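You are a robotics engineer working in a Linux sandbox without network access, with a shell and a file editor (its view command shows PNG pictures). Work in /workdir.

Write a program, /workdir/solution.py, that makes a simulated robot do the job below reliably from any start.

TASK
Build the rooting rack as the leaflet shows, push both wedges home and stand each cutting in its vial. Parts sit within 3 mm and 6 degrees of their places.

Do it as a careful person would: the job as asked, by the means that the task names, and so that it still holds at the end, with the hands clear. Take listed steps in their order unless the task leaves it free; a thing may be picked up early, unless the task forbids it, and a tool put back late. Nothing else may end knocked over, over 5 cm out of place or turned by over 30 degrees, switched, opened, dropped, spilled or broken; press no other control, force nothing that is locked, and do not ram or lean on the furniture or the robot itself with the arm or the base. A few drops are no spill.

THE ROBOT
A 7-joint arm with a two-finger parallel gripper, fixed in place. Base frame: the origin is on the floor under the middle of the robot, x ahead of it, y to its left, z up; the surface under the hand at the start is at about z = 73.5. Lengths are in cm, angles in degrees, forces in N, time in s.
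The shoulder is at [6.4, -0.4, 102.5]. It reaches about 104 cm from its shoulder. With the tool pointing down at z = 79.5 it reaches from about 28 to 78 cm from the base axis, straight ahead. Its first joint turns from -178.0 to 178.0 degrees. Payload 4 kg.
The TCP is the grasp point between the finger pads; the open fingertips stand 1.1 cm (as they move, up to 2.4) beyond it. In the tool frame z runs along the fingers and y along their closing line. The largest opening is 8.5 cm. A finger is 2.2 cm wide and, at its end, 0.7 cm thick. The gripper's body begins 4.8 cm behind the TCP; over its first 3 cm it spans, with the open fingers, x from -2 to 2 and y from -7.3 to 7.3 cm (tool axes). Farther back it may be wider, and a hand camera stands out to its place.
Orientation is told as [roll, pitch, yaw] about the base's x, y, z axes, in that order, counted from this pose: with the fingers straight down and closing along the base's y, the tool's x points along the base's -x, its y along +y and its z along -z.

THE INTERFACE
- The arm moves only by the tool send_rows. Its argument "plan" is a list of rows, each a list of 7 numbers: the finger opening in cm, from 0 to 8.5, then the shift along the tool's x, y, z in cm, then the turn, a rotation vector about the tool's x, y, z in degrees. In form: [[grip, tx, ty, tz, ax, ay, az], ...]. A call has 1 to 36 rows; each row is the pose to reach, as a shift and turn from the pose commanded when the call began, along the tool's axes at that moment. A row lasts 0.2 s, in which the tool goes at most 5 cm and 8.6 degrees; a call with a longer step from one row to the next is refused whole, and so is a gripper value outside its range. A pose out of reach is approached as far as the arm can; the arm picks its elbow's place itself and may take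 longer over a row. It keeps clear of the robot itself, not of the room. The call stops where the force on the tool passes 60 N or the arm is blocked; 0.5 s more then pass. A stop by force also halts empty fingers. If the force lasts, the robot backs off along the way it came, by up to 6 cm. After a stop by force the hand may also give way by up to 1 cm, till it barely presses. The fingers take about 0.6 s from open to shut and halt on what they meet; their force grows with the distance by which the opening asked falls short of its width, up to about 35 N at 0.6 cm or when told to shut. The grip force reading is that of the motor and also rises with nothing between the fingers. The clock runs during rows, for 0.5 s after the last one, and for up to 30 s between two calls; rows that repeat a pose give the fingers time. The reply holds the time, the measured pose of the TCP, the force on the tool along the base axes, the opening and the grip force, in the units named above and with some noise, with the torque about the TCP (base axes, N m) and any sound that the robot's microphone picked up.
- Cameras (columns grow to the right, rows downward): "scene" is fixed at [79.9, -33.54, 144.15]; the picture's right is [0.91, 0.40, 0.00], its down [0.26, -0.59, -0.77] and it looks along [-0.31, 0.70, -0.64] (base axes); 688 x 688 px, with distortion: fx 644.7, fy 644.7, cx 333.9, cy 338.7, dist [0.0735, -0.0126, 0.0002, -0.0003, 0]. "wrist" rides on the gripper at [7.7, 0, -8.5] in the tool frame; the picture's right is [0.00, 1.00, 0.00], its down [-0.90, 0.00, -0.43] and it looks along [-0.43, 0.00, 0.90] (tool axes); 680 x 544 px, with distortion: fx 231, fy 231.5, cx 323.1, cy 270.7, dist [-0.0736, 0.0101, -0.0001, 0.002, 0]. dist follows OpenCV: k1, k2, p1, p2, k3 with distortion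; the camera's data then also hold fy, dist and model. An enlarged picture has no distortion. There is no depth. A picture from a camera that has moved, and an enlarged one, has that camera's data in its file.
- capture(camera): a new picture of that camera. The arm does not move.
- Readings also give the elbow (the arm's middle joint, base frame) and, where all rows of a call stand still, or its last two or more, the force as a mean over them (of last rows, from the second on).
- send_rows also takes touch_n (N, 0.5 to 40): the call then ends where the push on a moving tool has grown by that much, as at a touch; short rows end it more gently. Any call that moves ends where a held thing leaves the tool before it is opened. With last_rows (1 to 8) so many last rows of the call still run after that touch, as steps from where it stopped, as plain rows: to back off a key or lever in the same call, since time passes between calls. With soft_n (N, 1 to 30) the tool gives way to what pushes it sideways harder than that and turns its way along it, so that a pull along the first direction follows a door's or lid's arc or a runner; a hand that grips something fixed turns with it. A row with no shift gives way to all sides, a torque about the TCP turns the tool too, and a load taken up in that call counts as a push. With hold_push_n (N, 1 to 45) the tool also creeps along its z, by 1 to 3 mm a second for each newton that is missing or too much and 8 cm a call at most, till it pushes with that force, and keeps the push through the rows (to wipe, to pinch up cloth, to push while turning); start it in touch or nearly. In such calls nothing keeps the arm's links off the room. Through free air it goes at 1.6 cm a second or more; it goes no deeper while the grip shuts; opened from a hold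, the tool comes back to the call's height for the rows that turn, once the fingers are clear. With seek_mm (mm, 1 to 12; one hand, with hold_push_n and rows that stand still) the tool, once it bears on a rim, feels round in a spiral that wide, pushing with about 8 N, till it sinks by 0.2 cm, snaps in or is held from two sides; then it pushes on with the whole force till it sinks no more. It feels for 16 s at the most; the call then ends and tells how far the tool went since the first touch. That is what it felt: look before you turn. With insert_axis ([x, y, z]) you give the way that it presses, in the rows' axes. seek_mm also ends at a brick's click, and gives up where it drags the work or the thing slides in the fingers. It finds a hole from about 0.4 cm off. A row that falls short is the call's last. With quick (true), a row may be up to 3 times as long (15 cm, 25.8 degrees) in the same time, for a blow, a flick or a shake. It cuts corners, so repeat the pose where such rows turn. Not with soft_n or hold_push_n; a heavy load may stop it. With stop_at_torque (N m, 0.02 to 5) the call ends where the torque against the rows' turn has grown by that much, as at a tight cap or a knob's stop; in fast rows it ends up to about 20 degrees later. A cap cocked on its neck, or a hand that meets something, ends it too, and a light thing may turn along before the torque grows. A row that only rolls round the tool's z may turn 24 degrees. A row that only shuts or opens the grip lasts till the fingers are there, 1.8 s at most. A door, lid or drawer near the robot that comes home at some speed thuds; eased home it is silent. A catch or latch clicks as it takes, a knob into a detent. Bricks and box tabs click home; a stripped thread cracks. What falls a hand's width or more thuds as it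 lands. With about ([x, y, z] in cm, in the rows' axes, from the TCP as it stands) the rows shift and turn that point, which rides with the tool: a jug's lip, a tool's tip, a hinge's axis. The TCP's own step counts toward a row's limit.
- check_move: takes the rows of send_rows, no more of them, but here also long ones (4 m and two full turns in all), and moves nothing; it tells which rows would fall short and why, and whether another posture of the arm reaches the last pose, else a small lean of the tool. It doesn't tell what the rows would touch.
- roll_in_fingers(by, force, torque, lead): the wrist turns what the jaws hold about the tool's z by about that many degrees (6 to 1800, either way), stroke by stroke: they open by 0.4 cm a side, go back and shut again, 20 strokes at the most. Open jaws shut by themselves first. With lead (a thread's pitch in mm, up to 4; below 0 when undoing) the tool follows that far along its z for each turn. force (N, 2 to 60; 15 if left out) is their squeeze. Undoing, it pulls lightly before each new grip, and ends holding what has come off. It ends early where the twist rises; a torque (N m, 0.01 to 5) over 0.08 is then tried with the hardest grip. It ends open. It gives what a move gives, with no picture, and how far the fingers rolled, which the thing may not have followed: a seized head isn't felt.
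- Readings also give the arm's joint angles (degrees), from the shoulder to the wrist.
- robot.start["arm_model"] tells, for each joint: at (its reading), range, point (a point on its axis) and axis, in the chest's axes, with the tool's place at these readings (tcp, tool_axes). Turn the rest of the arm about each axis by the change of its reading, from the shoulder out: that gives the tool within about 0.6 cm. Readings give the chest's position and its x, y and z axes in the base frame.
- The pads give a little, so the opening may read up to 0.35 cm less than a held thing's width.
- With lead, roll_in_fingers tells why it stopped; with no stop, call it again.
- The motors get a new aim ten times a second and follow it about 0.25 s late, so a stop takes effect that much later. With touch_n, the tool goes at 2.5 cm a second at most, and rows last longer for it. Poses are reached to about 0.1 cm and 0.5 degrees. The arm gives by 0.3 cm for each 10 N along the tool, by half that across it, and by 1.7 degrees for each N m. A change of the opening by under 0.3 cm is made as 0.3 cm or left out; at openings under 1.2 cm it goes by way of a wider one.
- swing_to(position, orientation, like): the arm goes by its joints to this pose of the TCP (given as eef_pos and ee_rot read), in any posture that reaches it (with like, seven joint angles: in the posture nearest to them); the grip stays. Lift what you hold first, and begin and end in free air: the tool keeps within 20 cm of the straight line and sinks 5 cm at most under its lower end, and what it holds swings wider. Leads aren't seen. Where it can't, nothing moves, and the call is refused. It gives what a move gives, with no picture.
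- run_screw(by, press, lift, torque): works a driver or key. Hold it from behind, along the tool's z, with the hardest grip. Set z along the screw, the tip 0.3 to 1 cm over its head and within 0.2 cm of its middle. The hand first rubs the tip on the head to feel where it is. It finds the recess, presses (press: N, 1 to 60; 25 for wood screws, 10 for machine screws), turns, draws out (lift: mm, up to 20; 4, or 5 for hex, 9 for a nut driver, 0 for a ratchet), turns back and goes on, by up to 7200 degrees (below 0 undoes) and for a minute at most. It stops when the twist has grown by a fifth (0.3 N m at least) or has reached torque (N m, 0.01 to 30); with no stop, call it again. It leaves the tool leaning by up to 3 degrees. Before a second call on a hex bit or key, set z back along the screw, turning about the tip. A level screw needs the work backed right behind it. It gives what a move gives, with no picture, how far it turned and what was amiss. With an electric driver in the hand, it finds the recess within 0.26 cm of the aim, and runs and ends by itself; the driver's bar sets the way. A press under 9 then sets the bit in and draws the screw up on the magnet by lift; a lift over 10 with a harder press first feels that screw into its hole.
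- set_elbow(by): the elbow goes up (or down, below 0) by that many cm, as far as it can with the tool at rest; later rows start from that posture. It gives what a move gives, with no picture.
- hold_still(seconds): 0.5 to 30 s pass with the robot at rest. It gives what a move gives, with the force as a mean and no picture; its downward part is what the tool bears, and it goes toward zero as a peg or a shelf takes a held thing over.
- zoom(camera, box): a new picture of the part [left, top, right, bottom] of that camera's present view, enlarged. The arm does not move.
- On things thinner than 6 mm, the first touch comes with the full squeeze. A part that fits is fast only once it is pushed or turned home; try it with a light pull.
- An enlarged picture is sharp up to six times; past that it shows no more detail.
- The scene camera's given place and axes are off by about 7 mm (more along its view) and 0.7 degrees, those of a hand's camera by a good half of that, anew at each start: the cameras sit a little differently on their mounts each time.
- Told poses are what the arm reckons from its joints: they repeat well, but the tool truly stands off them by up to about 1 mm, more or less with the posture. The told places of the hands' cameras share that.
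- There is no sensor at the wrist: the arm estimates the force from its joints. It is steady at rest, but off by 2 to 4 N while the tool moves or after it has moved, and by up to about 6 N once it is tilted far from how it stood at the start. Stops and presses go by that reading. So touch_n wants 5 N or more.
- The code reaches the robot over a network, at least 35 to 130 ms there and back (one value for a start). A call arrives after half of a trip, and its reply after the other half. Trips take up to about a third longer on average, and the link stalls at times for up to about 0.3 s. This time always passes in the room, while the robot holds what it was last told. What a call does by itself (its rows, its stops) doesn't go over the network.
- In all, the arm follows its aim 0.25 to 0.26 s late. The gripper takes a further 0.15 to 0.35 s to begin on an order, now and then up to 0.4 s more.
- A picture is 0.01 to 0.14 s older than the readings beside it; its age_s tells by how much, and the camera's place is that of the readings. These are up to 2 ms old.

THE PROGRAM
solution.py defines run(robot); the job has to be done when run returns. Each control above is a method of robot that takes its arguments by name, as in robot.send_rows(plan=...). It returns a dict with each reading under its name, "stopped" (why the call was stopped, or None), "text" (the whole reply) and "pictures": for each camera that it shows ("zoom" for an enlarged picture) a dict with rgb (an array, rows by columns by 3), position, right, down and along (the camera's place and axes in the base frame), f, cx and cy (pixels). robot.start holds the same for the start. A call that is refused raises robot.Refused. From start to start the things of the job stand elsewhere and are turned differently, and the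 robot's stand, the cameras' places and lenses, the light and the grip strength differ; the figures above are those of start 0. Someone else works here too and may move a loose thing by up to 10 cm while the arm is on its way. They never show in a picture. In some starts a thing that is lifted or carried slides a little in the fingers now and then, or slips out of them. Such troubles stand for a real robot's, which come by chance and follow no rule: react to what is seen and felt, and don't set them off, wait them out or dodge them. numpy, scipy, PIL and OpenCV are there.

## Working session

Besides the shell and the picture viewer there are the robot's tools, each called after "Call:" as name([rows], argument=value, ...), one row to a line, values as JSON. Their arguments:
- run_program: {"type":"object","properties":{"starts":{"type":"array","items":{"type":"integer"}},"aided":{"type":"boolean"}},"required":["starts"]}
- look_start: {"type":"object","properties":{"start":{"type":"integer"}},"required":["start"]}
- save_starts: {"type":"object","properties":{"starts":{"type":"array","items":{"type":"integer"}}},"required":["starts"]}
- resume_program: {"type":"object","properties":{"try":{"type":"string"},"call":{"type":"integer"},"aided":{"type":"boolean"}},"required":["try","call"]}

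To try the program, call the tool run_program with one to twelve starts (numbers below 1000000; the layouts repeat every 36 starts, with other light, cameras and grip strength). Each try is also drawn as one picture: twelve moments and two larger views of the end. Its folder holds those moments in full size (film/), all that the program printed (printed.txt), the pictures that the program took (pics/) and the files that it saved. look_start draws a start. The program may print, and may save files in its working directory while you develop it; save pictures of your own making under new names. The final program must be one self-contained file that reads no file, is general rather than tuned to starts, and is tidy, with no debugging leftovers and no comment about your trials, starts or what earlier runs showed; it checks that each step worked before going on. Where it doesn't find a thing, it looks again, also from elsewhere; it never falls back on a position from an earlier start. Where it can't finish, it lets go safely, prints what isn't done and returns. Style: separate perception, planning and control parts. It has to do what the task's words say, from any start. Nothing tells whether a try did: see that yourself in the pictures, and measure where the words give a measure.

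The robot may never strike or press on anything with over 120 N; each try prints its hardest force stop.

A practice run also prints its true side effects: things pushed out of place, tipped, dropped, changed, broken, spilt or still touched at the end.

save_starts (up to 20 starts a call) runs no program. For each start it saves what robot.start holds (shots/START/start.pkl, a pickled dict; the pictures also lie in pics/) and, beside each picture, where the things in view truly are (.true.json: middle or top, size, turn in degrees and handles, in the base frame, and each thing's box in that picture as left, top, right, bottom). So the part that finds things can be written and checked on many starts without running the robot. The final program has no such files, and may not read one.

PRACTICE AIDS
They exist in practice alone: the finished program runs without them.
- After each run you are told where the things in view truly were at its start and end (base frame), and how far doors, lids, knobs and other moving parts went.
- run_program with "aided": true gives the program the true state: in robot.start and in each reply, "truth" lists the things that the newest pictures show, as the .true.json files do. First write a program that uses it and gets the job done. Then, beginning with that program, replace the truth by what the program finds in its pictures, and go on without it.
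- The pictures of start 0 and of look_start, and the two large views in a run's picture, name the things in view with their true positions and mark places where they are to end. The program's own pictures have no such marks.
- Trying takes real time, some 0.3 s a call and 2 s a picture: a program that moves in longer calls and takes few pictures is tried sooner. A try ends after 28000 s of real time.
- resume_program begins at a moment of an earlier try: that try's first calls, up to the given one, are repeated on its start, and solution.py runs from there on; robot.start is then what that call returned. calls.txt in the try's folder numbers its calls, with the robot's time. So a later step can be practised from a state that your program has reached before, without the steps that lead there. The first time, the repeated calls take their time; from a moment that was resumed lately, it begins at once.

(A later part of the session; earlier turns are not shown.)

```bash
cd /workdir; wc -l src/*.py; cat src/00_geometry.py src/10_kit.py src/12_kinds.py
```

```text
  227 src/00_geometry.py
  107 src/10_kit.py
  198 src/12_kinds.py
  170 src/20_fitting.py
   70 src/22_board.py
  170 src/24_finding.py
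   44 src/26_leaflet.py
   83 src/30_kinematics.py
   93 src/32_paths.py
  281 src/34_transfers.py
  135 src/40_control.py
  183 src/50_scout.py
  301 src/60_job.py
 2062 total
"""Builds the rooting rack: cheeks, slate, top rail, wedges, vials and cuttings, in that order.

Lengths are in cm and angles in degrees. Poses are 4 x 4 matrices in the board frame: its origin
lies on the work board under the middle of the rack, x runs along the rack to the right, y away
from the robot and z up.
"""
import itertools
from contextlib import suppress
from dataclasses import dataclass, field, replace
from functools import cached_property, lru_cache

import cv2
import numpy as np
from numpy.linalg import inv, norm
from scipy import ndimage
from scipy.sparse.csgraph import dijkstra
from scipy.spatial.transform import Rotation

# ==================================================================================================
# Geometry
# ==================================================================================================

X, Y, Z = np.eye(3)


def unit(v):
    v = np.asarray(v, float)
    return v / (norm(v, axis=-1, keepdims=True) + 1e-12)


def rigid(rotation=np.eye(3), position=(0, 0, 0)):
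    pose = np.eye(4)
    pose[:3, :3], pose[:3, 3] = rotation, position
    return pose


def shift(*position):
    return rigid(position=np.ravel(position))


def turn(axis, angle):
    return rigid(Rotation.from_rotvec(unit(axis) * angle, degrees=True).as_matrix())


def twist(step):
    """The pose for a shift and a rotation vector, six numbers in all."""
    return rigid(Rotation.from_rotvec(step[3:], degrees=True).as_matrix(), step[:3])


def untwist(pose):
    return np.r_[pose[:3, 3], Rotation.from_matrix(pose[:3, :3]).as_rotvec(degrees=True)]


def frame(position, z, x):
    """The pose with the given z axis whose x axis comes nearest to the given one."""
    z = unit(z)
    x = unit(x - z * np.dot(z, x))
    return rigid(np.c_[x, np.cross(z, x), z], position)


def apply(pose, points):
    return np.asarray(points, float) @ pose[:3, :3].T + pose[:3, 3]


def heading(angle):
    return np.array([np.cos(np.radians(angle)), np.sin(np.radians(angle)), 0.0])


def bearing(v):
    return np.degrees(np.arctan2(v[1], v[0]))


def wrapped(angle):
    return (angle + 180) % 360 - 180


def angle_between(a, b):
    return np.degrees(np.arccos(np.clip(np.dot(unit(a), unit(b)), -1, 1)))


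def gap(a, b):
    """The distance and the angle between two poses."""
    step = untwist(inv(a) @ b)
    return norm(step[:3]), norm(step[3:])


class Solid:
    """A box, or a cylinder about its own z axis."""

    def __init__(self, pose, half, is_round=False):
        self.pose, self.half, self.is_round = pose, np.asarray(half, float), is_round

    def moved(self, pose):
        return Solid(pose @ self.pose, self.half, self.is_round)

    def swollen(self, by):
        return Solid(self.pose, self.half + by, self.is_round)

    @cached_property
    def inverse(self):
        return inv(self.pose)

    def distance(self, points):
        """Signed distance of points from the surface."""
        q = np.abs(apply(self.inverse, points))
        if self.is_round:
            out = np.stack([np.hypot(q[..., 0], q[..., 1]), q[..., 2]], -1) - self.half[1:]
        else:
            out = q - self.half
        return norm(np.maximum(out, 0), axis=-1) + np.minimum(out.max(-1), 0)

    def hides(self, eye, points):
        """Which of the points (one to a row) lie behind this solid as seen from the eye."""
        rays, to_centre = points - eye, self.pose[:3, 3] - eye
        hidden = (np.maximum(rays @ to_centre, 0) ** 2 >= np.einsum("ij,ij->i", rays, rays)
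                  * (to_centre @ to_centre - self.half @ self.half))
        origin, half = apply(self.inverse, eye), self.half - 0.03
        ray = rays[hidden] @ self.inverse[:3, :3].T + 1e-9
        a, b = (-half - origin) / ray, (half - origin) / ray
        enter, leave = np.minimum(a, b).max(1), np.maximum(a, b).min(1)
        if self.is_round:
            square = (ray[:, :2] ** 2).sum(1)
            nearest = -(ray[:, :2] @ origin[:2]) / square
            room = nearest ** 2 - (origin[:2] @ origin[:2] - half[0] ** 2) / square
            chord = np.where(room > 0, np.sqrt(np.abs(room)), -1)
            enter, leave = np.maximum(enter, nearest - chord), np.minimum(leave, nearest + chord)
        hidden[hidden] = (enter < leave) & (enter < 1) & (leave > 0)
        return hidden

    def skin(self, spacing):
        """Points spread over the surface."""
        ticks = [np.linspace(-h, h, int(np.ceil(2 * h / spacing)) + 1) for h in self.half]
        if self.is_round:
            count = max(6, int(2 * np.pi * self.half[0] / spacing) + 1)
            ring = self.half[0] * heading_fan(count)
            points = np.vstack([ring + z * Z for z in ticks[2]] + [ticks[2][[0, -1], None] * Z])
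        else:
            points = np.stack(np.meshgrid(*ticks), -1).reshape(-1, 3)
            points = points[(np.abs(points) > self.half - 1e-6).any(1)]
        return apply(self.pose, points)


def heading_fan(count):
    return np.array([heading(a) for a in np.arange(count) * 360 / count])


def moved(solids, pose):
    return [solid.moved(pose) for solid in solids]


def distance_from(solids, points):
    return np.min([solid.distance(points) for solid in solids], 0)


def box(x, y, z):
    """A box between the given (low, high) bounds."""
    bounds = np.array([x, y, z], float)
    return Solid(shift(bounds.mean(1)), np.abs(bounds[:, 1] - bounds[:, 0]) / 2)


def post(radius, z, x=0.0, y=0.0):
    return Solid(shift(x, y, np.mean(z)), (radius, radius, (z[1] - z[0]) / 2), True)


def span(half):
    return -half, half


PIECE = 7  # points to a piece of edge


def line(a, b, length=1.2):
    """A straight edge cut into pieces of about the given length, without its very ends."""
    a, b = np.asarray(a, float), np.asarray(b, float)
    count, end = max(1, round(norm(b - a) / length)), min(0.2, 0.15 / norm(b - a))
    return a + np.linspace(end, 1 - end, count * PIECE).reshape(count, PIECE, 1) * (b - a)


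def circle(radius, z, x=0.0, y=0.0, count=12):
    return (radius * heading_fan(count * PIECE) + (x, y, z)).reshape(count, PIECE, 3)


def outline(corners, length=1.2):
    return np.vstack([line(a, b, length) for a, b in zip(corners, np.roll(corners, -1, 0))])


def rectangle(x, y, z, length=1.2):
    corners = [(x[0], y[0], z), (x[1], y[0], z), (x[1], y[1], z), (x[0], y[1], z)]
    return outline(np.array(corners), length)


def prism(corners, half_depth, length=1.2):
    """The edges of a flat figure extruded to both sides by the vector half_depth."""
    corners = np.array(corners, float)
    return np.vstack([outline(corners + half_depth, length), outline(corners - half_depth, length)]
                     + [line(c - half_depth, c + half_depth, length) for c in corners])


def block(x, half_y, z, length=0.6):
    """The edges of a box."""
    corners = (x[0], 0, z[0]), (x[1], 0, z[0]), (x[1], 0, z[1]), (x[0], 0, z[1])
    return prism(corners, half_y * Y, length)


@dataclass
class Shape:
    """A rigid thing in its own frame."""
    edges: np.ndarray                            # pieces of its sharp edges
    solids: list                                 # the room that it takes up
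    rods: list = field(default_factory=list)     # (radius, from z, to z) of its round sides
    opaque: list = None                          # the solids that hide things; all, if not given

    def __post_init__(self):
        self.opaque = self.solids if self.opaque is None else self.opaque
        self.skin = np.vstack([solid.skin(0.7) for solid in self.solids])

    def pieces(self, eye):
        """The edges and, as seen from the eye, the contours of the round sides."""
        pieces, away = [self.edges], norm(eye[:2])
        for radius, low, high in self.rods:
            if away > 1.2 * radius:
                for side in span(np.degrees(np.arccos(radius / away))):
                    foot = radius * heading(bearing(eye) + side)
                    pieces.append(line(foot + low * Z, foot + high * Z, 0.7))
        return np.vstack(pieces)


# ==================================================================================================
# The kit and the hand
# ==================================================================================================

BOARD_HEIGHT = 74.4                    # over the floor, roughly; it is measured at the start
BOARD_X, BOARD_Y, TABLE_Z = (-44, 44), (-23.5, 9), -0.9
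BASE_TOP, RAIL_SEAT, RAIL_TOP, SOCKET_FLOOR = 2.0, 8.0, 9.0, 0.8
MORTISE_X, SOCKETS_X, SLOT_Y = 13.8, (-9.6, -3.2, 3.2, 9.6), -3.5
VIAL_RADIUS, VIAL_LENGTH = 1.4, 11.0
RINGS = list(itertools.product((-31.0, -23.5), (-7.5, -16.0)))
TUBES = list(itertools.product((23.5, 32.0), (-7.5, -16.0)))
CHEEK_RESTS = (shift(-22.5, 1.5, 1.36), shift(22.5, 1.5, 1.36))
SLATE_REST, RAIL_REST = shift(-33.5, 2.5, 0.4), shift(0, -17.5, 1.2)


def pierced_top(half_width, z):
    """The top edges that the base and the rail share: outline, mortises and round holes."""
    return np.vstack([rectangle(span(17), span(half_width), z, 2.0)]
                     + [rectangle((x - 0.64, x + 0.64), span(1.64), z) for x in span(MORTISE_X)]
                     + [circle(1.46, z, x, count=10) for x in SOCKETS_X])


def mirrored(half_profile):
    return [(0, y, z) for y, z in half_profile] + [(0, -y, z) for y, z in half_profile[::-1]]


BASE = Shape(np.vstack([pierced_top(4.5, BASE_TOP),
                        rectangle(span(4.54), (SLOT_Y - 0.29, SLOT_Y + 0.29), BASE_TOP)]),
             [box(span(17), span(4.5), (0, BASE_TOP))])
FIXTURES = Shape(
    np.vstack([circle(r, 1.2, x, y, 8) for x, y in RINGS for r in (1.48, 2.0)]
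              + [circle(r, 5.4, x, y, 8) for x, y in TUBES for r in (1.1, 1.7)]),
    [post(2.0, (0, 1.2), x, y) for x, y in RINGS] + [post(1.7, (0, 5.4), x, y) for x, y in TUBES]
    + [box((x - 1.7, x + 1.7), (-1.3, 4.3), (0, 1.2)) for x in span(22.5)]
    + [box((-39.05, -27.95), (1.3, 3.7), (0, 1.2))]
    + [box((x - 0.5, x + 0.5), (-20.7, -14.3), (0, 1.2)) for x in span(6.4)])

# A cheek's origin is amid its lower shoulders, a cutting's under its collar, the others' underneath.
CHEEK = Shape(
    np.vstack([prism(mirrored([(2.67, 0.03), (2.67, 5.97)]), 0.57 * X, 0.9),
               prism(mirrored([(1.6, -1), (1.6, 0)]), 0.6 * X, 0.6),
               prism(mirrored([(1.6, 6), (1.6, 8.6)]), 0.6 * X, 0.6),
               prism(mirrored([(0.64, 7), (0.64, 7.86)]), 0.6 * X, 0.6),
               rectangle(span(0.45), span(1.45), 8.75, 0.6)]),
    [box(span(0.6), span(2.7), (0, 6)), box(span(0.6), span(1.6), (-1.15, 8.75))],
    opaque=[box(span(0.58), span(2.68), (0.02, 5.98)), box(span(0.6), span(1.6), (-1, 8.6))])
SLATE = Shape(block(span(4.5), 0.25, (0, 4), 0.9), [box(span(4.5), span(0.25), (0, 4))])
RAIL = Shape(np.vstack([pierced_top(2.5, 1.0), rectangle(span(17), span(2.5), 0.0, 2.0)]),
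             [box(span(17), span(2.5), (0, 1))])
WEDGE_HEAD = box((-2.2, -0.4), span(0.6), (0, 2))
WEDGE = Shape(
    np.vstack([block((-2.18, -0.42), 0.58, (0.02, 1.98)), block((-0.4, 2.0), 0.6, (0, 0.8)),
               outline(np.array(mirrored([(0.4, 0.2), (0.4, 0.6)])) + 2.2 * X, 0.6)]),
    [WEDGE_HEAD, box(span(2.2), span(0.6), (0, 0.8))],
    opaque=[WEDGE_HEAD.swollen(-0.02), box((-0.5, 2.0), span(0.6), (0, 0.8)),
            box((1.9, 2.2), span(0.4), (0.2, 0.6))])
VIAL = Shape(np.vstack([circle(1.4, VIAL_LENGTH), circle(1.14, VIAL_LENGTH), circle(1.13, 0.5)]),
             [post(VIAL_RADIUS, (0, VIAL_LENGTH))],
             [(VIAL_RADIUS, 0.2, VIAL_LENGTH), (1.13, 0.5, VIAL_LENGTH)], [])
CORK = [post(1.45, (0, 1.3)), post(1.35, (1.2, 1.4)), post(1.05, (-0.9, 0))]
STEM = post(0.2, (-5, 5.2))
LEAF_FAN = [box(span(2.2), span(0.7), (3.2, 6.0)), box(span(1.2), span(0.7), (6.0, 7.9))]
CUTTING = Shape(
    np.vstack([circle(r, z) for r, z in ((1.35, 1.4), (1.45, 1.3), (1.45, 0), (0.93, -1))]),
    [*CORK, STEM, *LEAF_FAN],
    [(1.45, 0, 1.3), (1.05, -0.88, 0), (0.2, -4.8, -1), (0.2, 1.4, 3.0)], [*CORK, STEM])
LEAFLET = Shape(rectangle(span(21), (0, 29.7), 0.0, 2.5), [box(span(21), (-0.5, 29.7), (-0.8, 0))])
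LEAFLET_LEAN = shift(0, 0, -0.3) @ turn(X, 60)

PAD_LENGTH = 3.75
FINGERS_DOWN = np.diag([-1.0, 1.0, -1.0])   # the tool's axes at zero roll, pitch and yaw


def fingertip(opening):
    """How far the fingertips stand beyond the TCP; the fingers swing on links."""
    return np.sqrt(5.715 ** 2 - (opening / 2 - 0.52) ** 2) - 3.28


def link(a, b, half_width, half_thickness):
    a, b = np.array(a, float), np.array(b, float)
    return Solid(frame((a + b) / 2, b - a, X), (half_width, half_thickness, norm(b - a) / 2 + 0.5))


@lru_cache(maxsize=None)
def hand_solids(opening):
    """The hand in the tool frame, pads first."""
    tip, half = fingertip(opening), opening / 2
    crank = np.interp(opening, (0, 4, 8.5), (5.7, 6.3, 6.3)), -6.3 - 0.29 * opening
    finger = [box(span(1.1), (half, half + 0.7), (tip - PAD_LENGTH, tip)),
              box(span(0.75), (half + 0.7, half + 1.35), (tip - 4.2, tip - 0.65)),
              box(span(1.4), (half + 0.15, half + 2.5), (tip - 5.6, tip - 3.9)),
              link((0, half + 2.5, tip - 5), (0, *crank), 1.7, 0.65),
              link((0, half + 0.75, tip - 4.6), (0, 1.27, -7.9), 1.95, 0.6),
              link((0, 3.5, -8.6), (0, *crank), 0.6, 0.8)]
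    return [part.moved(turn(Z, side)) for part in finger for side in (0, 180)] + [
        box(span(1.5), span(2.6), (-7, -4.8)), box(span(1.5), span(4.2), (-10.2, -6.8)),
        post(3.8, (-24, -10.1)), box((-5.7, -3.4), span(1.4), (-12.5, -8.2)),
        box((3.5, 8), span(4.8), (-17.7, -13.9)), box((3.5, 7), span(0.7), (-13.3, -10.2)),
        box((6.2, 9.9), span(1.4), (-11.7, -8.1))]


@lru_cache(maxsize=None)
def hand_skin(opening):
    return np.vstack([solid.skin(0.6 if k < 4 else 1.5)
                      for k, solid in enumerate(hand_solids(opening))])


@dataclass
class Pinch:
    """A place on a part where two opposite faces can be gripped."""
    centre: tuple
    across: np.ndarray
    width: float
    depths: tuple       # how far past the centre the fingertips may reach, best first
    cost: float = 0.0


@dataclass(eq=False)
class Kind:
    """A sort of part: its shape, its colours, how it comes to rest and where it can be held."""
    name: str
    shape: Shape
    colours: list       # (colour, the solids of that colour)
    rests: list         # poses on level ground, up to a shift and a turn about the vertical
    pinches: list
    turns: int = 1      # so many turns about its own z axis look alike; 0 for any
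    slack: tuple = 0, 0  # how far it strays from such a rest: height, tilt
    give: float = 0.0   # by how much it may yield to the fingers


def lying(axis, angle, height):
    return shift(0, 0, height) @ turn(axis, angle)


def all_round(z, width, depths, cost=0.0):
    return [Pinch((0, 0, z), heading(angle), width, depths, cost) for angle in range(0, 180, 15)]


CHEEKS = Kind("cheek", CHEEK, [("wood", CHEEK.solids)], [lying(Y, 90, 0.6)],
              [Pinch((0, 0, 6.4), X, 1.2, (1.2,)), Pinch((0, 0, 7.8), Y, 3.2, (1.3, 0.5), 1.0),
               Pinch((0, 0, 5.0), Y, 5.4, (1.0, 0.3, -0.2), 1.5)], 2)
SLATES = Kind("slate", SLATE, [("slate", [SLATE.solids[0].swollen(0.2)])],
              [lying(X, -90, 0.25), lying(X, 90, 0.25)],
              [Pinch((x, 0, 3.0), Y, 0.5, (1.1,), 0.3 * abs(x)) for x in (0, -2, 2)])
RAILS = Kind("top rail", RAIL, [("wood", RAIL.solids)], [np.eye(4)],
             [Pinch((x, 0, 0.5), Y, 5.0, (0.9, 0.3), 0.4 * abs(x)) for x in (0, -2, 2)], 2)
WEDGES = Kind("wedge", WEDGE, [("walnut", WEDGE.solids)],
              [np.eye(4), lying(X, 90, 0.6), lying(X, -90, 0.6), lying(Y, -90, 2.2)],
              [Pinch((-1.75, 0, 1.2), Y, 1.2, (0.8, 0.4, 0.0)),
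               *(Pinch((x, 0, 0.6), Y, 1.2, (0.3, 0.0), 2.0) for x in (-1, 0, 1, 1.8)),
               Pinch((0, 0, 0.7), X, 4.4, (0.35, 0.0), 3.0),
               Pinch((-1.3, 0, 1), Z, 2.0, (0.2, -0.42), 2.0),
               Pinch((-1.0, 0, 1), Z, 2.0, (0.2, -0.2), 2.0)])
VIALS = Kind("vial", VIAL, [("glass", VIAL.solids)], [np.eye(4), lying(X, 90, VIAL_RADIUS)],
             all_round(9.8, 2.8, (1.1, 0.5)) + all_round(6.5, 2.8, (1.0, 0.5), 2.0), 0)
CUTTINGS = {
    colour: Kind(f"{colour} cutting", CUTTING, [(colour, LEAF_FAN), ("wood", CORK)],
                 [lying(X, 96, 1.55)],
                 all_round(1.3, 2.9, (0.7, 0.4))
                 + [Pinch((x, 0, 0.2), Z, 2.4, (-0.35,), 3.0 + abs(x)) for x in (0, -0.5, 0.5)],
                 0, (0.15, 8), 0.6)
    for colour in ("purple", "green", "red", "yellow")}


@dataclass(eq=False)
class Part:
    kind: Kind
    pose: np.ndarray = None     # None while its whereabouts are unknown
    fitted: bool = False        # whether it is in its place in the rack
    hints: tuple = ()           # poses near which it may be, while it is lost

    def lose(self):
        self.pose, self.hints = None, (self.pose,)

    @property
    def solids(self):
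        return [] if self.pose is None else moved(self.kind.shape.solids, self.pose)

    @property
    def hiders(self):
        return [] if self.pose is None else moved(self.kind.shape.opaque, self.pose)

    @property
    def points(self):
        return apply(self.pose, self.kind.shape.skin)


@dataclass
class Seat:
    """A place in the rack."""
    name: str
    kind: Kind
    pose: np.ndarray
    entry: np.ndarray           # from where the part is let go back to where it starts to go in
    mouths: list                # the points to watch as it goes in, in the part's frame
    short: tuple = 0, 0, 0      # from its place to where it is let go, if it is pressed home after
    part: Part = None           # the part that sits in it

    def poses(self, base):
        count = self.kind.turns or 24
        return np.array([base @ self.pose @ turn(Z, 360 * k / count) for k in range(count)])

    def goals(self, base):
        return self.poses(base @ shift(self.short))

    def miss(self, base, pose):
        """How far the middle of a part at this pose is from its place, and how far it is turned."""
        middle = self.kind.shape.skin.mean(0) * Z
        distance = norm(apply(pose, middle) - apply(base @ self.pose, middle))
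        if self.kind.turns:
            return distance, min(gap(goal, pose)[1] for goal in self.poses(base))
        return distance, angle_between(pose[:3, 2], Z)

    def takes(self, base, pose):
        distance, angle = self.miss(base, pose)
        return distance < 0.35 + 1.35 * norm(self.short) and angle < 6


def rack_seats(leaf_order):
    """The rack's places in the leaflet's order."""
    sides = (("left", -1), ("right", 1))
    return [
        *(Seat(f"{name} cheek", CHEEKS, shift(side * MORTISE_X, 0, BASE_TOP), 1.15 * Z, [2 * Z])
          for name, side in sides),
        Seat("slate", SLATES, shift(0, SLOT_Y, SOCKET_FLOOR), (BASE_TOP - SOCKET_FLOOR) * Z, [2 * Z]),
        Seat("top rail", RAILS, shift(0, 0, RAIL_SEAT), 2.75 * Z,
             [x * X + 2 * Z for x in span(MORTISE_X)]),
        *(Seat(f"{name} wedge", WEDGES, shift(side * 14.0, 0, RAIL_TOP) @ turn(Z, 90 + 90 * side),
               0.9 * side * X, [-X], 1.7 * side * X) for name, side in sides),
        *(Seat(f"vial {k + 1}", VIALS, shift(x, 0, SOCKET_FLOOR), (RAIL_TOP - SOCKET_FLOOR) * Z,
               [11 * Z]) for k, x in enumerate(SOCKETS_X)),
        *(Seat(f"{colour} cutting", CUTTINGS[colour], shift(x, 0, SOCKET_FLOOR + VIAL_LENGTH),
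               4.8 * Z, [Z]) for colour, x in zip(leaf_order, SOCKETS_X))]


ABOVE_VIALS = 12.5  # the height at which the hand passes over everything loose
BLANKET = box(span(70), (-70, 32), (-5, ABOVE_VIALS - 2.8))
OFF_TABLE = [box(span(70), (-60, -26.2), span(30)), box((52, 70), span(60), span(30)),
             box((-70, -52), span(60), span(30))]


class Bench:
    """What is known of the things on the table."""

    GROUND = [box(BOARD_X, BOARD_Y, (-3, 0)), box(span(70), (-25, 70), (-5, TABLE_Z))]
    FENCE = [box(span(5), (-30, 70), (-5, 90)).moved(shift(x, 0, 0)) for x in span(74)]

    def __init__(self):
        self.base, self.leaflet, self.reference = np.eye(4), None, None
        self.parts = [*(Part(CHEEKS, rest) for rest in CHEEK_RESTS), Part(SLATES, SLATE_REST),
                      Part(RAILS, RAIL_REST), *map(Part, [WEDGES] * 2 + [VIALS] * 4),
                      *map(Part, CUTTINGS.values())]

    def loose(self, *kinds):
        return [part for part in self.parts if not part.fitted and (not kinds or part.kind in kinds)]

    def known(self, *kinds):
        return [part for part in self.loose(*kinds) if part.pose is not None]

    def fitted(self, *kinds):
        return [part for part in self.parts if part.fitted and (not kinds or part.kind in kinds)]

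    def lost(self):
        """The parts to look for, the plainest to see first."""
        return sorted((part for part in self.parts if part.pose is None),
                      key=lambda part: (part.kind is VIALS, part.kind is WEDGES))

    def accept(self, seat, part):
        part.pose = min(seat.poses(self.base), key=lambda pose: gap(pose, part.pose)[1])
        part.fitted, seat.part = True, part

    def rack(self, *without):
        return [*moved(BASE.solids, self.base),
                *(solid for part in self.fitted() if part not in without for solid in part.solids)]

    def rack_top(self):
        """The parts into which the next part goes, as one shape."""
        pieces = [(part.kind.shape, part.pose) for part in self.fitted(CHEEKS, RAILS, VIALS)]
        pieces += [] if self.fitted(RAILS) else [(BASE, self.base)]
        return Shape(np.vstack([apply(pose, shape.edges) for shape, pose in pieces]),
                     [solid for shape, pose in pieces for solid in moved(shape.opaque, pose)])

    def move_rack(self, by):
        self.base = by @ self.base
        for part in self.fitted():
            part.pose = by @ part.pose

    def clutter(self, *without):
        """Everything else that stands about; glass, which topples, gets a wider berth."""
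        return [*self.FENCE, *FIXTURES.solids, *moved(LEAFLET.solids, self.leaflet),
                *(solid.swollen(0.4 * (part.kind is VIALS)) for part in self.loose()
                  if part not in without for solid in part.solids)]

    def solids(self, *without):
        return [*self.GROUND, *self.rack(*without), *self.clutter(*without)]

    def obstacles(self, *without):
        """What a travelling hand avoids; loose things may have been moved to anywhere."""
        return [BLANKET, *self.solids(*without)]

    def hiders(self, *without):
        return [*moved(BASE.solids, self.base), *FIXTURES.solids,
                *(solid for part in self.parts if part not in without for solid in part.hiders)]
```

```bash
cd /workdir; cat src/60_job.py
```

```text
# ==================================================================================================
# Control: picking, placing and fitting
# ==================================================================================================

TOUCH = 8.0     # N; a push that counts as a touch
SQUEEZE = 1.0   # by so much the opening asked falls short of a part's width


# Where to aim after each miss: along the hand camera's line of sight, which it judges worst,
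# and across it.
FEELERS = 0.12 * np.array([(0, 0), (0, 0), (1, 0), (-1, 0), (0, 1), (0, -1)])


def feed_path(entry, left):
    """The offsets from its goal that a part passes on its way into a seat."""
    length, out = norm(entry), unit(entry)
    to_go = [min(left + 0.4, length + 0.3)]
    if out[2]:
        while to_go[-1] > -0.08:
            is_free = 1.6 < to_go[-1] < length - 0.5
            to_go.append(max(-0.08, to_go[-1] - (0.4 if is_free else 0.12)))
        return np.outer(to_go, out)
    # A wedge that rubs drags the loose rack along, so it is rocked up and down through its play.
    rows = np.arange(29)
    rocking = 0.05 + 0.1 * np.cos(np.pi * rows / 3) * np.minimum(1, (28 - rows) / 5)
    return np.outer(to_go[0] * np.maximum(0, 1 - rows / 21), out) + np.outer(rocking, Z)


class Hand:
    """Carries out transfers, checking each step by sight and touch."""

    def __init__(self, arm, bench, scout, planner):
        self.arm, self.bench, self.scout, self.planner = arm, bench, scout, planner
        self.move = None            # the transfer whose part is in the fingers
        self.target = np.eye(4)     # the tool pose that the hand is making for

    @property
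    def load(self):
        return [self.move.part] if self.move else []

    def points(self):
        """The hand and what it holds, in the tool frame."""
        held = [apply(inv(self.move.grasp), part.kind.shape.skin) for part in self.load]
        return np.vstack([hand_skin(round(self.arm.width, 1)), *held])

    def over(self, tool, posture):
        """The same pose, raised till hand and load are clear of everything loose, and its posture."""
        tool = shift(max(0, ABOVE_VIALS - apply(tool, self.points())[:, 2].min()) * Z) @ tool
        postures, reached = self.arm.kinematics.follow(tool[None], posture[None])
        return tool if reached[0] else self.arm.kinematics.forward(postures)[0][0], postures[0]

    def rise(self):
        self.arm.glide(self.over(self.arm.aim, self.arm.joints)[0], 3.0)

    def go_over(self, tool, posture, offset=0 * Z):
        self.target = tool
        posture = self.over(shift(offset) @ tool, posture)[1]
        self.arm.travel(posture, self.points(), self.bench.obstacles(*self.load))

    def lower(self, tool):
        """Goes straight to a pose near things; nothing should be met on the way."""
        if self.arm.glide(tool, touch_n=TOUCH) or gap(self.arm.tool, tool)[0] > 0.5:
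            raise Hindered("the hand was held up")

    def reach(self, part, grasp, width, posture):
        """Brings the hand to a pose given in a part's frame, looking at the part on the way."""
        def tool():
            if self.planner.room((part.pose @ grasp)[None], hand_sweep(width), [part])[0] < 0.06:
                raise Setback(f"no room for the fingers at the {part.kind.name}")
            return part.pose @ grasp

        self.arm.grip(width and width + PLAY)
        self.go_over(part.pose @ grasp, posture, 3.5 * Z)
        self.scout.check_around(self.scout.confirm(part), part)
        if self.arm.tool[2, 3] > tool()[2, 3] + 5:
            self.lower(shift(2.5 * Z) @ tool())
            self.scout.confirm(part)
        self.lower(tool())

    def nudge(self, push):
        arm, part = self.arm, push.part
        self.reach(part, push.tool, 0, push.posture)
        arm.glide(shift(push.stroke) @ arm.aim, 0.3, touch_n=6)
        arm.glide(shift(-0.3 * unit(push.stroke)) @ arm.aim)
        part.pose = push.goal
        part.lose()
        self.rise()

    def pick(self, move):
        arm, part = self.arm, move.part
        self.reach(part, move.grasp, move.width, move.pick)
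        arm.grip(max(0, move.width - SQUEEZE))
        if arm.width < arm.opening + 0.15 or not -0.3 < move.width - arm.width < 0.3 + part.kind.give:
            arm.grip(move.width + PLAY)
            part.lose()
            raise Hindered(f"the {part.kind.name} was not gripped")
        self.move, arm.gripping = move, True
        part.lose()
        arm.glide(shift(1.5 * Z) @ arm.aim, 0.5)
        self.rise()

    def let_go(self):
        arm, move, self.move = self.arm, self.move, None
        arm.grip(move.width + PLAY)
        arm.glide(arm.aim @ shift(0, 0, -3), 1.0)

    def replan(self):
        """Finds a way on with the grasp that the hand has, or else a way of putting the load down."""
        self.move = self.planner.onward(self.move) or self.planner.retreat(self.move) or self.move

    def give_back(self, reason):
        self.move = self.planner.retreat(self.move) or self.move
        raise Setback(f"the {self.move.part.kind.name} {reason}")

    def measure(self, views):
        """Finds the load in the views, and plans anew if it has slid in the fingers."""
        move, before = self.move, self.move.grasp
        if not self.scout.in_hand(views, move) and move.seat:
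            self.give_back("cannot be made out in the fingers")
        distance, angle = gap(before, move.grasp)
        if distance > 0.5 or angle > 4:
            self.replan()
            raise Setback(f"the {move.part.kind.name} has slid in the fingers")

    def inspect(self):
        region = [apply(self.arm.tool @ inv(self.move.grasp), self.move.part.kind.shape.skin)]
        self.measure(self.scout.sight(region) + self.scout.sight(region, "scene")[1:])

    def set_down(self):
        arm, move = self.arm, self.move
        self.go_over(move.goal @ move.grasp, move.place)
        self.inspect()
        self.lower(shift(2.0 * Z) @ move.goal @ move.grasp)
        arm.glide(move.goal @ move.grasp, 0.2, touch_n=6)
        self.let_go()
        move.part.pose = move.goal
        self.rise()

    def gauge(self, place):
        """Measures the load at its seat; gives how far it has to go, and where it is seen from."""
        arm, move = self.arm, self.move
        views = self.scout.at_rack(move.seat, move.part, arm.tool @ inv(move.grasp))
        self.measure(views)
        offset = (inv(self.bench.base) @ arm.tool @ inv(move.grasp) - place)[:3, 3]
        return offset @ unit(move.seat.entry), views[0].eye - arm.tool[:3, 3]

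    def back_out(self, entry):
        """Draws the load back from its seat; a wedge is first lifted off the rail."""
        lifted = shift(0.2 * Z) @ self.arm.aim
        self.arm.trace([lifted, lifted])
        self.arm.glide(shift(2.0 * unit(entry)) @ lifted, 0.3)

    def slide_in(self, place):
        """Feeds the load into its seat, by sight and till a touch."""
        arm, move, entry = self.arm, self.move, self.move.seat.entry
        out = unit(entry)

        def tool_at(offset):
            return self.bench.base @ shift(offset) @ place @ move.grasp

        self.lower(tool_at(entry + 0.8 * out + 0.25 * Z))
        left, sight = self.gauge(place)
        try:
            for feeler in FEELERS:
                across = unit(np.cross(out, sight))
                path = feed_path(entry, left) + feeler @ [np.cross(out, across), across]
                arm.glide(tool_at(path[0]), 0.5)
                arm.trace(map(tool_at, path[1:]), touch_n=6)
                left, _ = self.gauge(place)
                if left < 0.6:
                    return
                if not out[2]:  # pushed from the side, the rack leans unfelt and has to come back
                    self.back_out(entry)
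                    left, _ = self.gauge(place)
            self.give_back("would not go in")
        except Setback:
            if arm.gripping:
                self.back_out(entry)
            raise

    def fit(self):
        """Takes the load to its seat and lets go of it there."""
        move, seat, part = self.move, self.move.seat, self.move.part
        place = inv(self.bench.base) @ move.goal
        part.hints = part.hints[0], move.goal
        self.go_over(move.goal @ move.grasp, move.place, seat.entry + Z)
        self.inspect()
        self.slide_in(place)
        self.let_go()
        self.scout.check_seated(seat, part, place)
        self.rise()

    def press_home(self, seat, part):
        """Squeezes a started wedge and its cheek together, which leaves the rack where it is."""
        arm, bench, plan = self.arm, self.bench, self.planner.pressing(seat, part)
        if plan is None:
            raise Setback("no room for the fingers at the wedge")
        way = (part.pose - bench.base @ seat.pose)[:3, 3] * (1, 1, 0)
        arm.grip(LOCKED + norm(way) + PLAY)
        self.go_over(*plan)
        self.lower(shift(way / 2) @ plan[0])
        arm.glide(plan[0], 0.2)
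        arm.grip(LOCKED - SQUEEZE)
        is_home = -0.4 < arm.width - LOCKED < 0.1
        arm.grip(LOCKED + PLAY)
        self.rise()
        self.scout.check_seated(seat, part, seat.pose)
        if not is_home:
            raise Setback("the wedge did not go home")

    def recover(self, setback=None):
        """Gets the hand back into free air after a setback, and steers clear of the same again."""
        with suppress(Setback):
            if self.move and not self.arm.gripping:
                self.let_go()
            self.rise()
        if isinstance(setback, Hindered):
            self.planner.shunned.append(self.target)
            if self.move:
                self.replan()

    def withdraw(self):
        """Puts down whatever is in the fingers, and takes the hand well up."""
        for _ in range(4):
            with suppress(Setback):
                self.recover()
                if self.move:
                    back = replace(self.move, goal=self.move.part.hints[0], place=self.move.pick)
                    self.move = self.planner.retreat(self.move) or back
                    self.set_down()
                self.go_over(self.arm.aim, self.arm.joints, 8 * Z)
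                return


# ==================================================================================================
# The job
# ==================================================================================================

ATTEMPTS = 16   # transfers and setbacks that one seat may take


class Job:
    def __init__(self, robot):
        self.arm, self.bench, self.seats = Arm(robot), Bench(), []
        self.scout = Scout(self.arm, self.bench)
        self.planner = Planner(self.arm, self.bench)
        self.hand = Hand(self.arm, self.bench, self.scout, self.planner)
        self.unfound = []   # what the last search did not turn up

    def begin(self, seat):
        """Takes up the part that has to move next, or pushes it free."""
        bench = self.bench
        if bench.lost() != self.unfound or not bench.known(seat.kind):
            self.scout.search()
            self.unfound = bench.lost()
        for part in bench.known(seat.kind):
            if seat.takes(bench.base, part.pose):
                if seat.kind is WEDGES:
                    self.hand.press_home(seat, part)
                return bench.accept(seat, part)
        move = self.planner.next_move(seat)
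        if move is None:
            for part in bench.known(seat.kind):
                part.lose()
            raise Setback(f"no {seat.kind.name} is to be had")
        return self.hand.nudge(move) if isinstance(move, Nudge) else self.hand.pick(move)

    def step(self, seat):
        if not self.hand.move:
            self.begin(seat)
        if self.hand.move:
            self.hand.fit() if self.hand.move.seat else self.hand.set_down()

    def fill(self, seat):
        for _ in range(ATTEMPTS):
            try:
                self.step(seat)
            except Setback as setback:
                print(f"{seat.name}: {setback}")
                self.hand.recover(setback)
            if seat.part:
                return
        raise GiveUp(f"the {seat.name} could not be fitted")

    def run(self):
        try:
            self.seats = rack_seats(self.scout.survey())
            self.unfound = self.bench.lost()
            for seat in self.seats:
                self.fill(seat)
        except GiveUp as reason:
            print(f"Giving up: {reason}.")
        self.hand.withdraw()
        undone = [seat.name for seat in self.seats if not seat.part]
        print("Not done:", ", ".join(undone) or "nothing")


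def run(robot):
    Job(robot).run()
```

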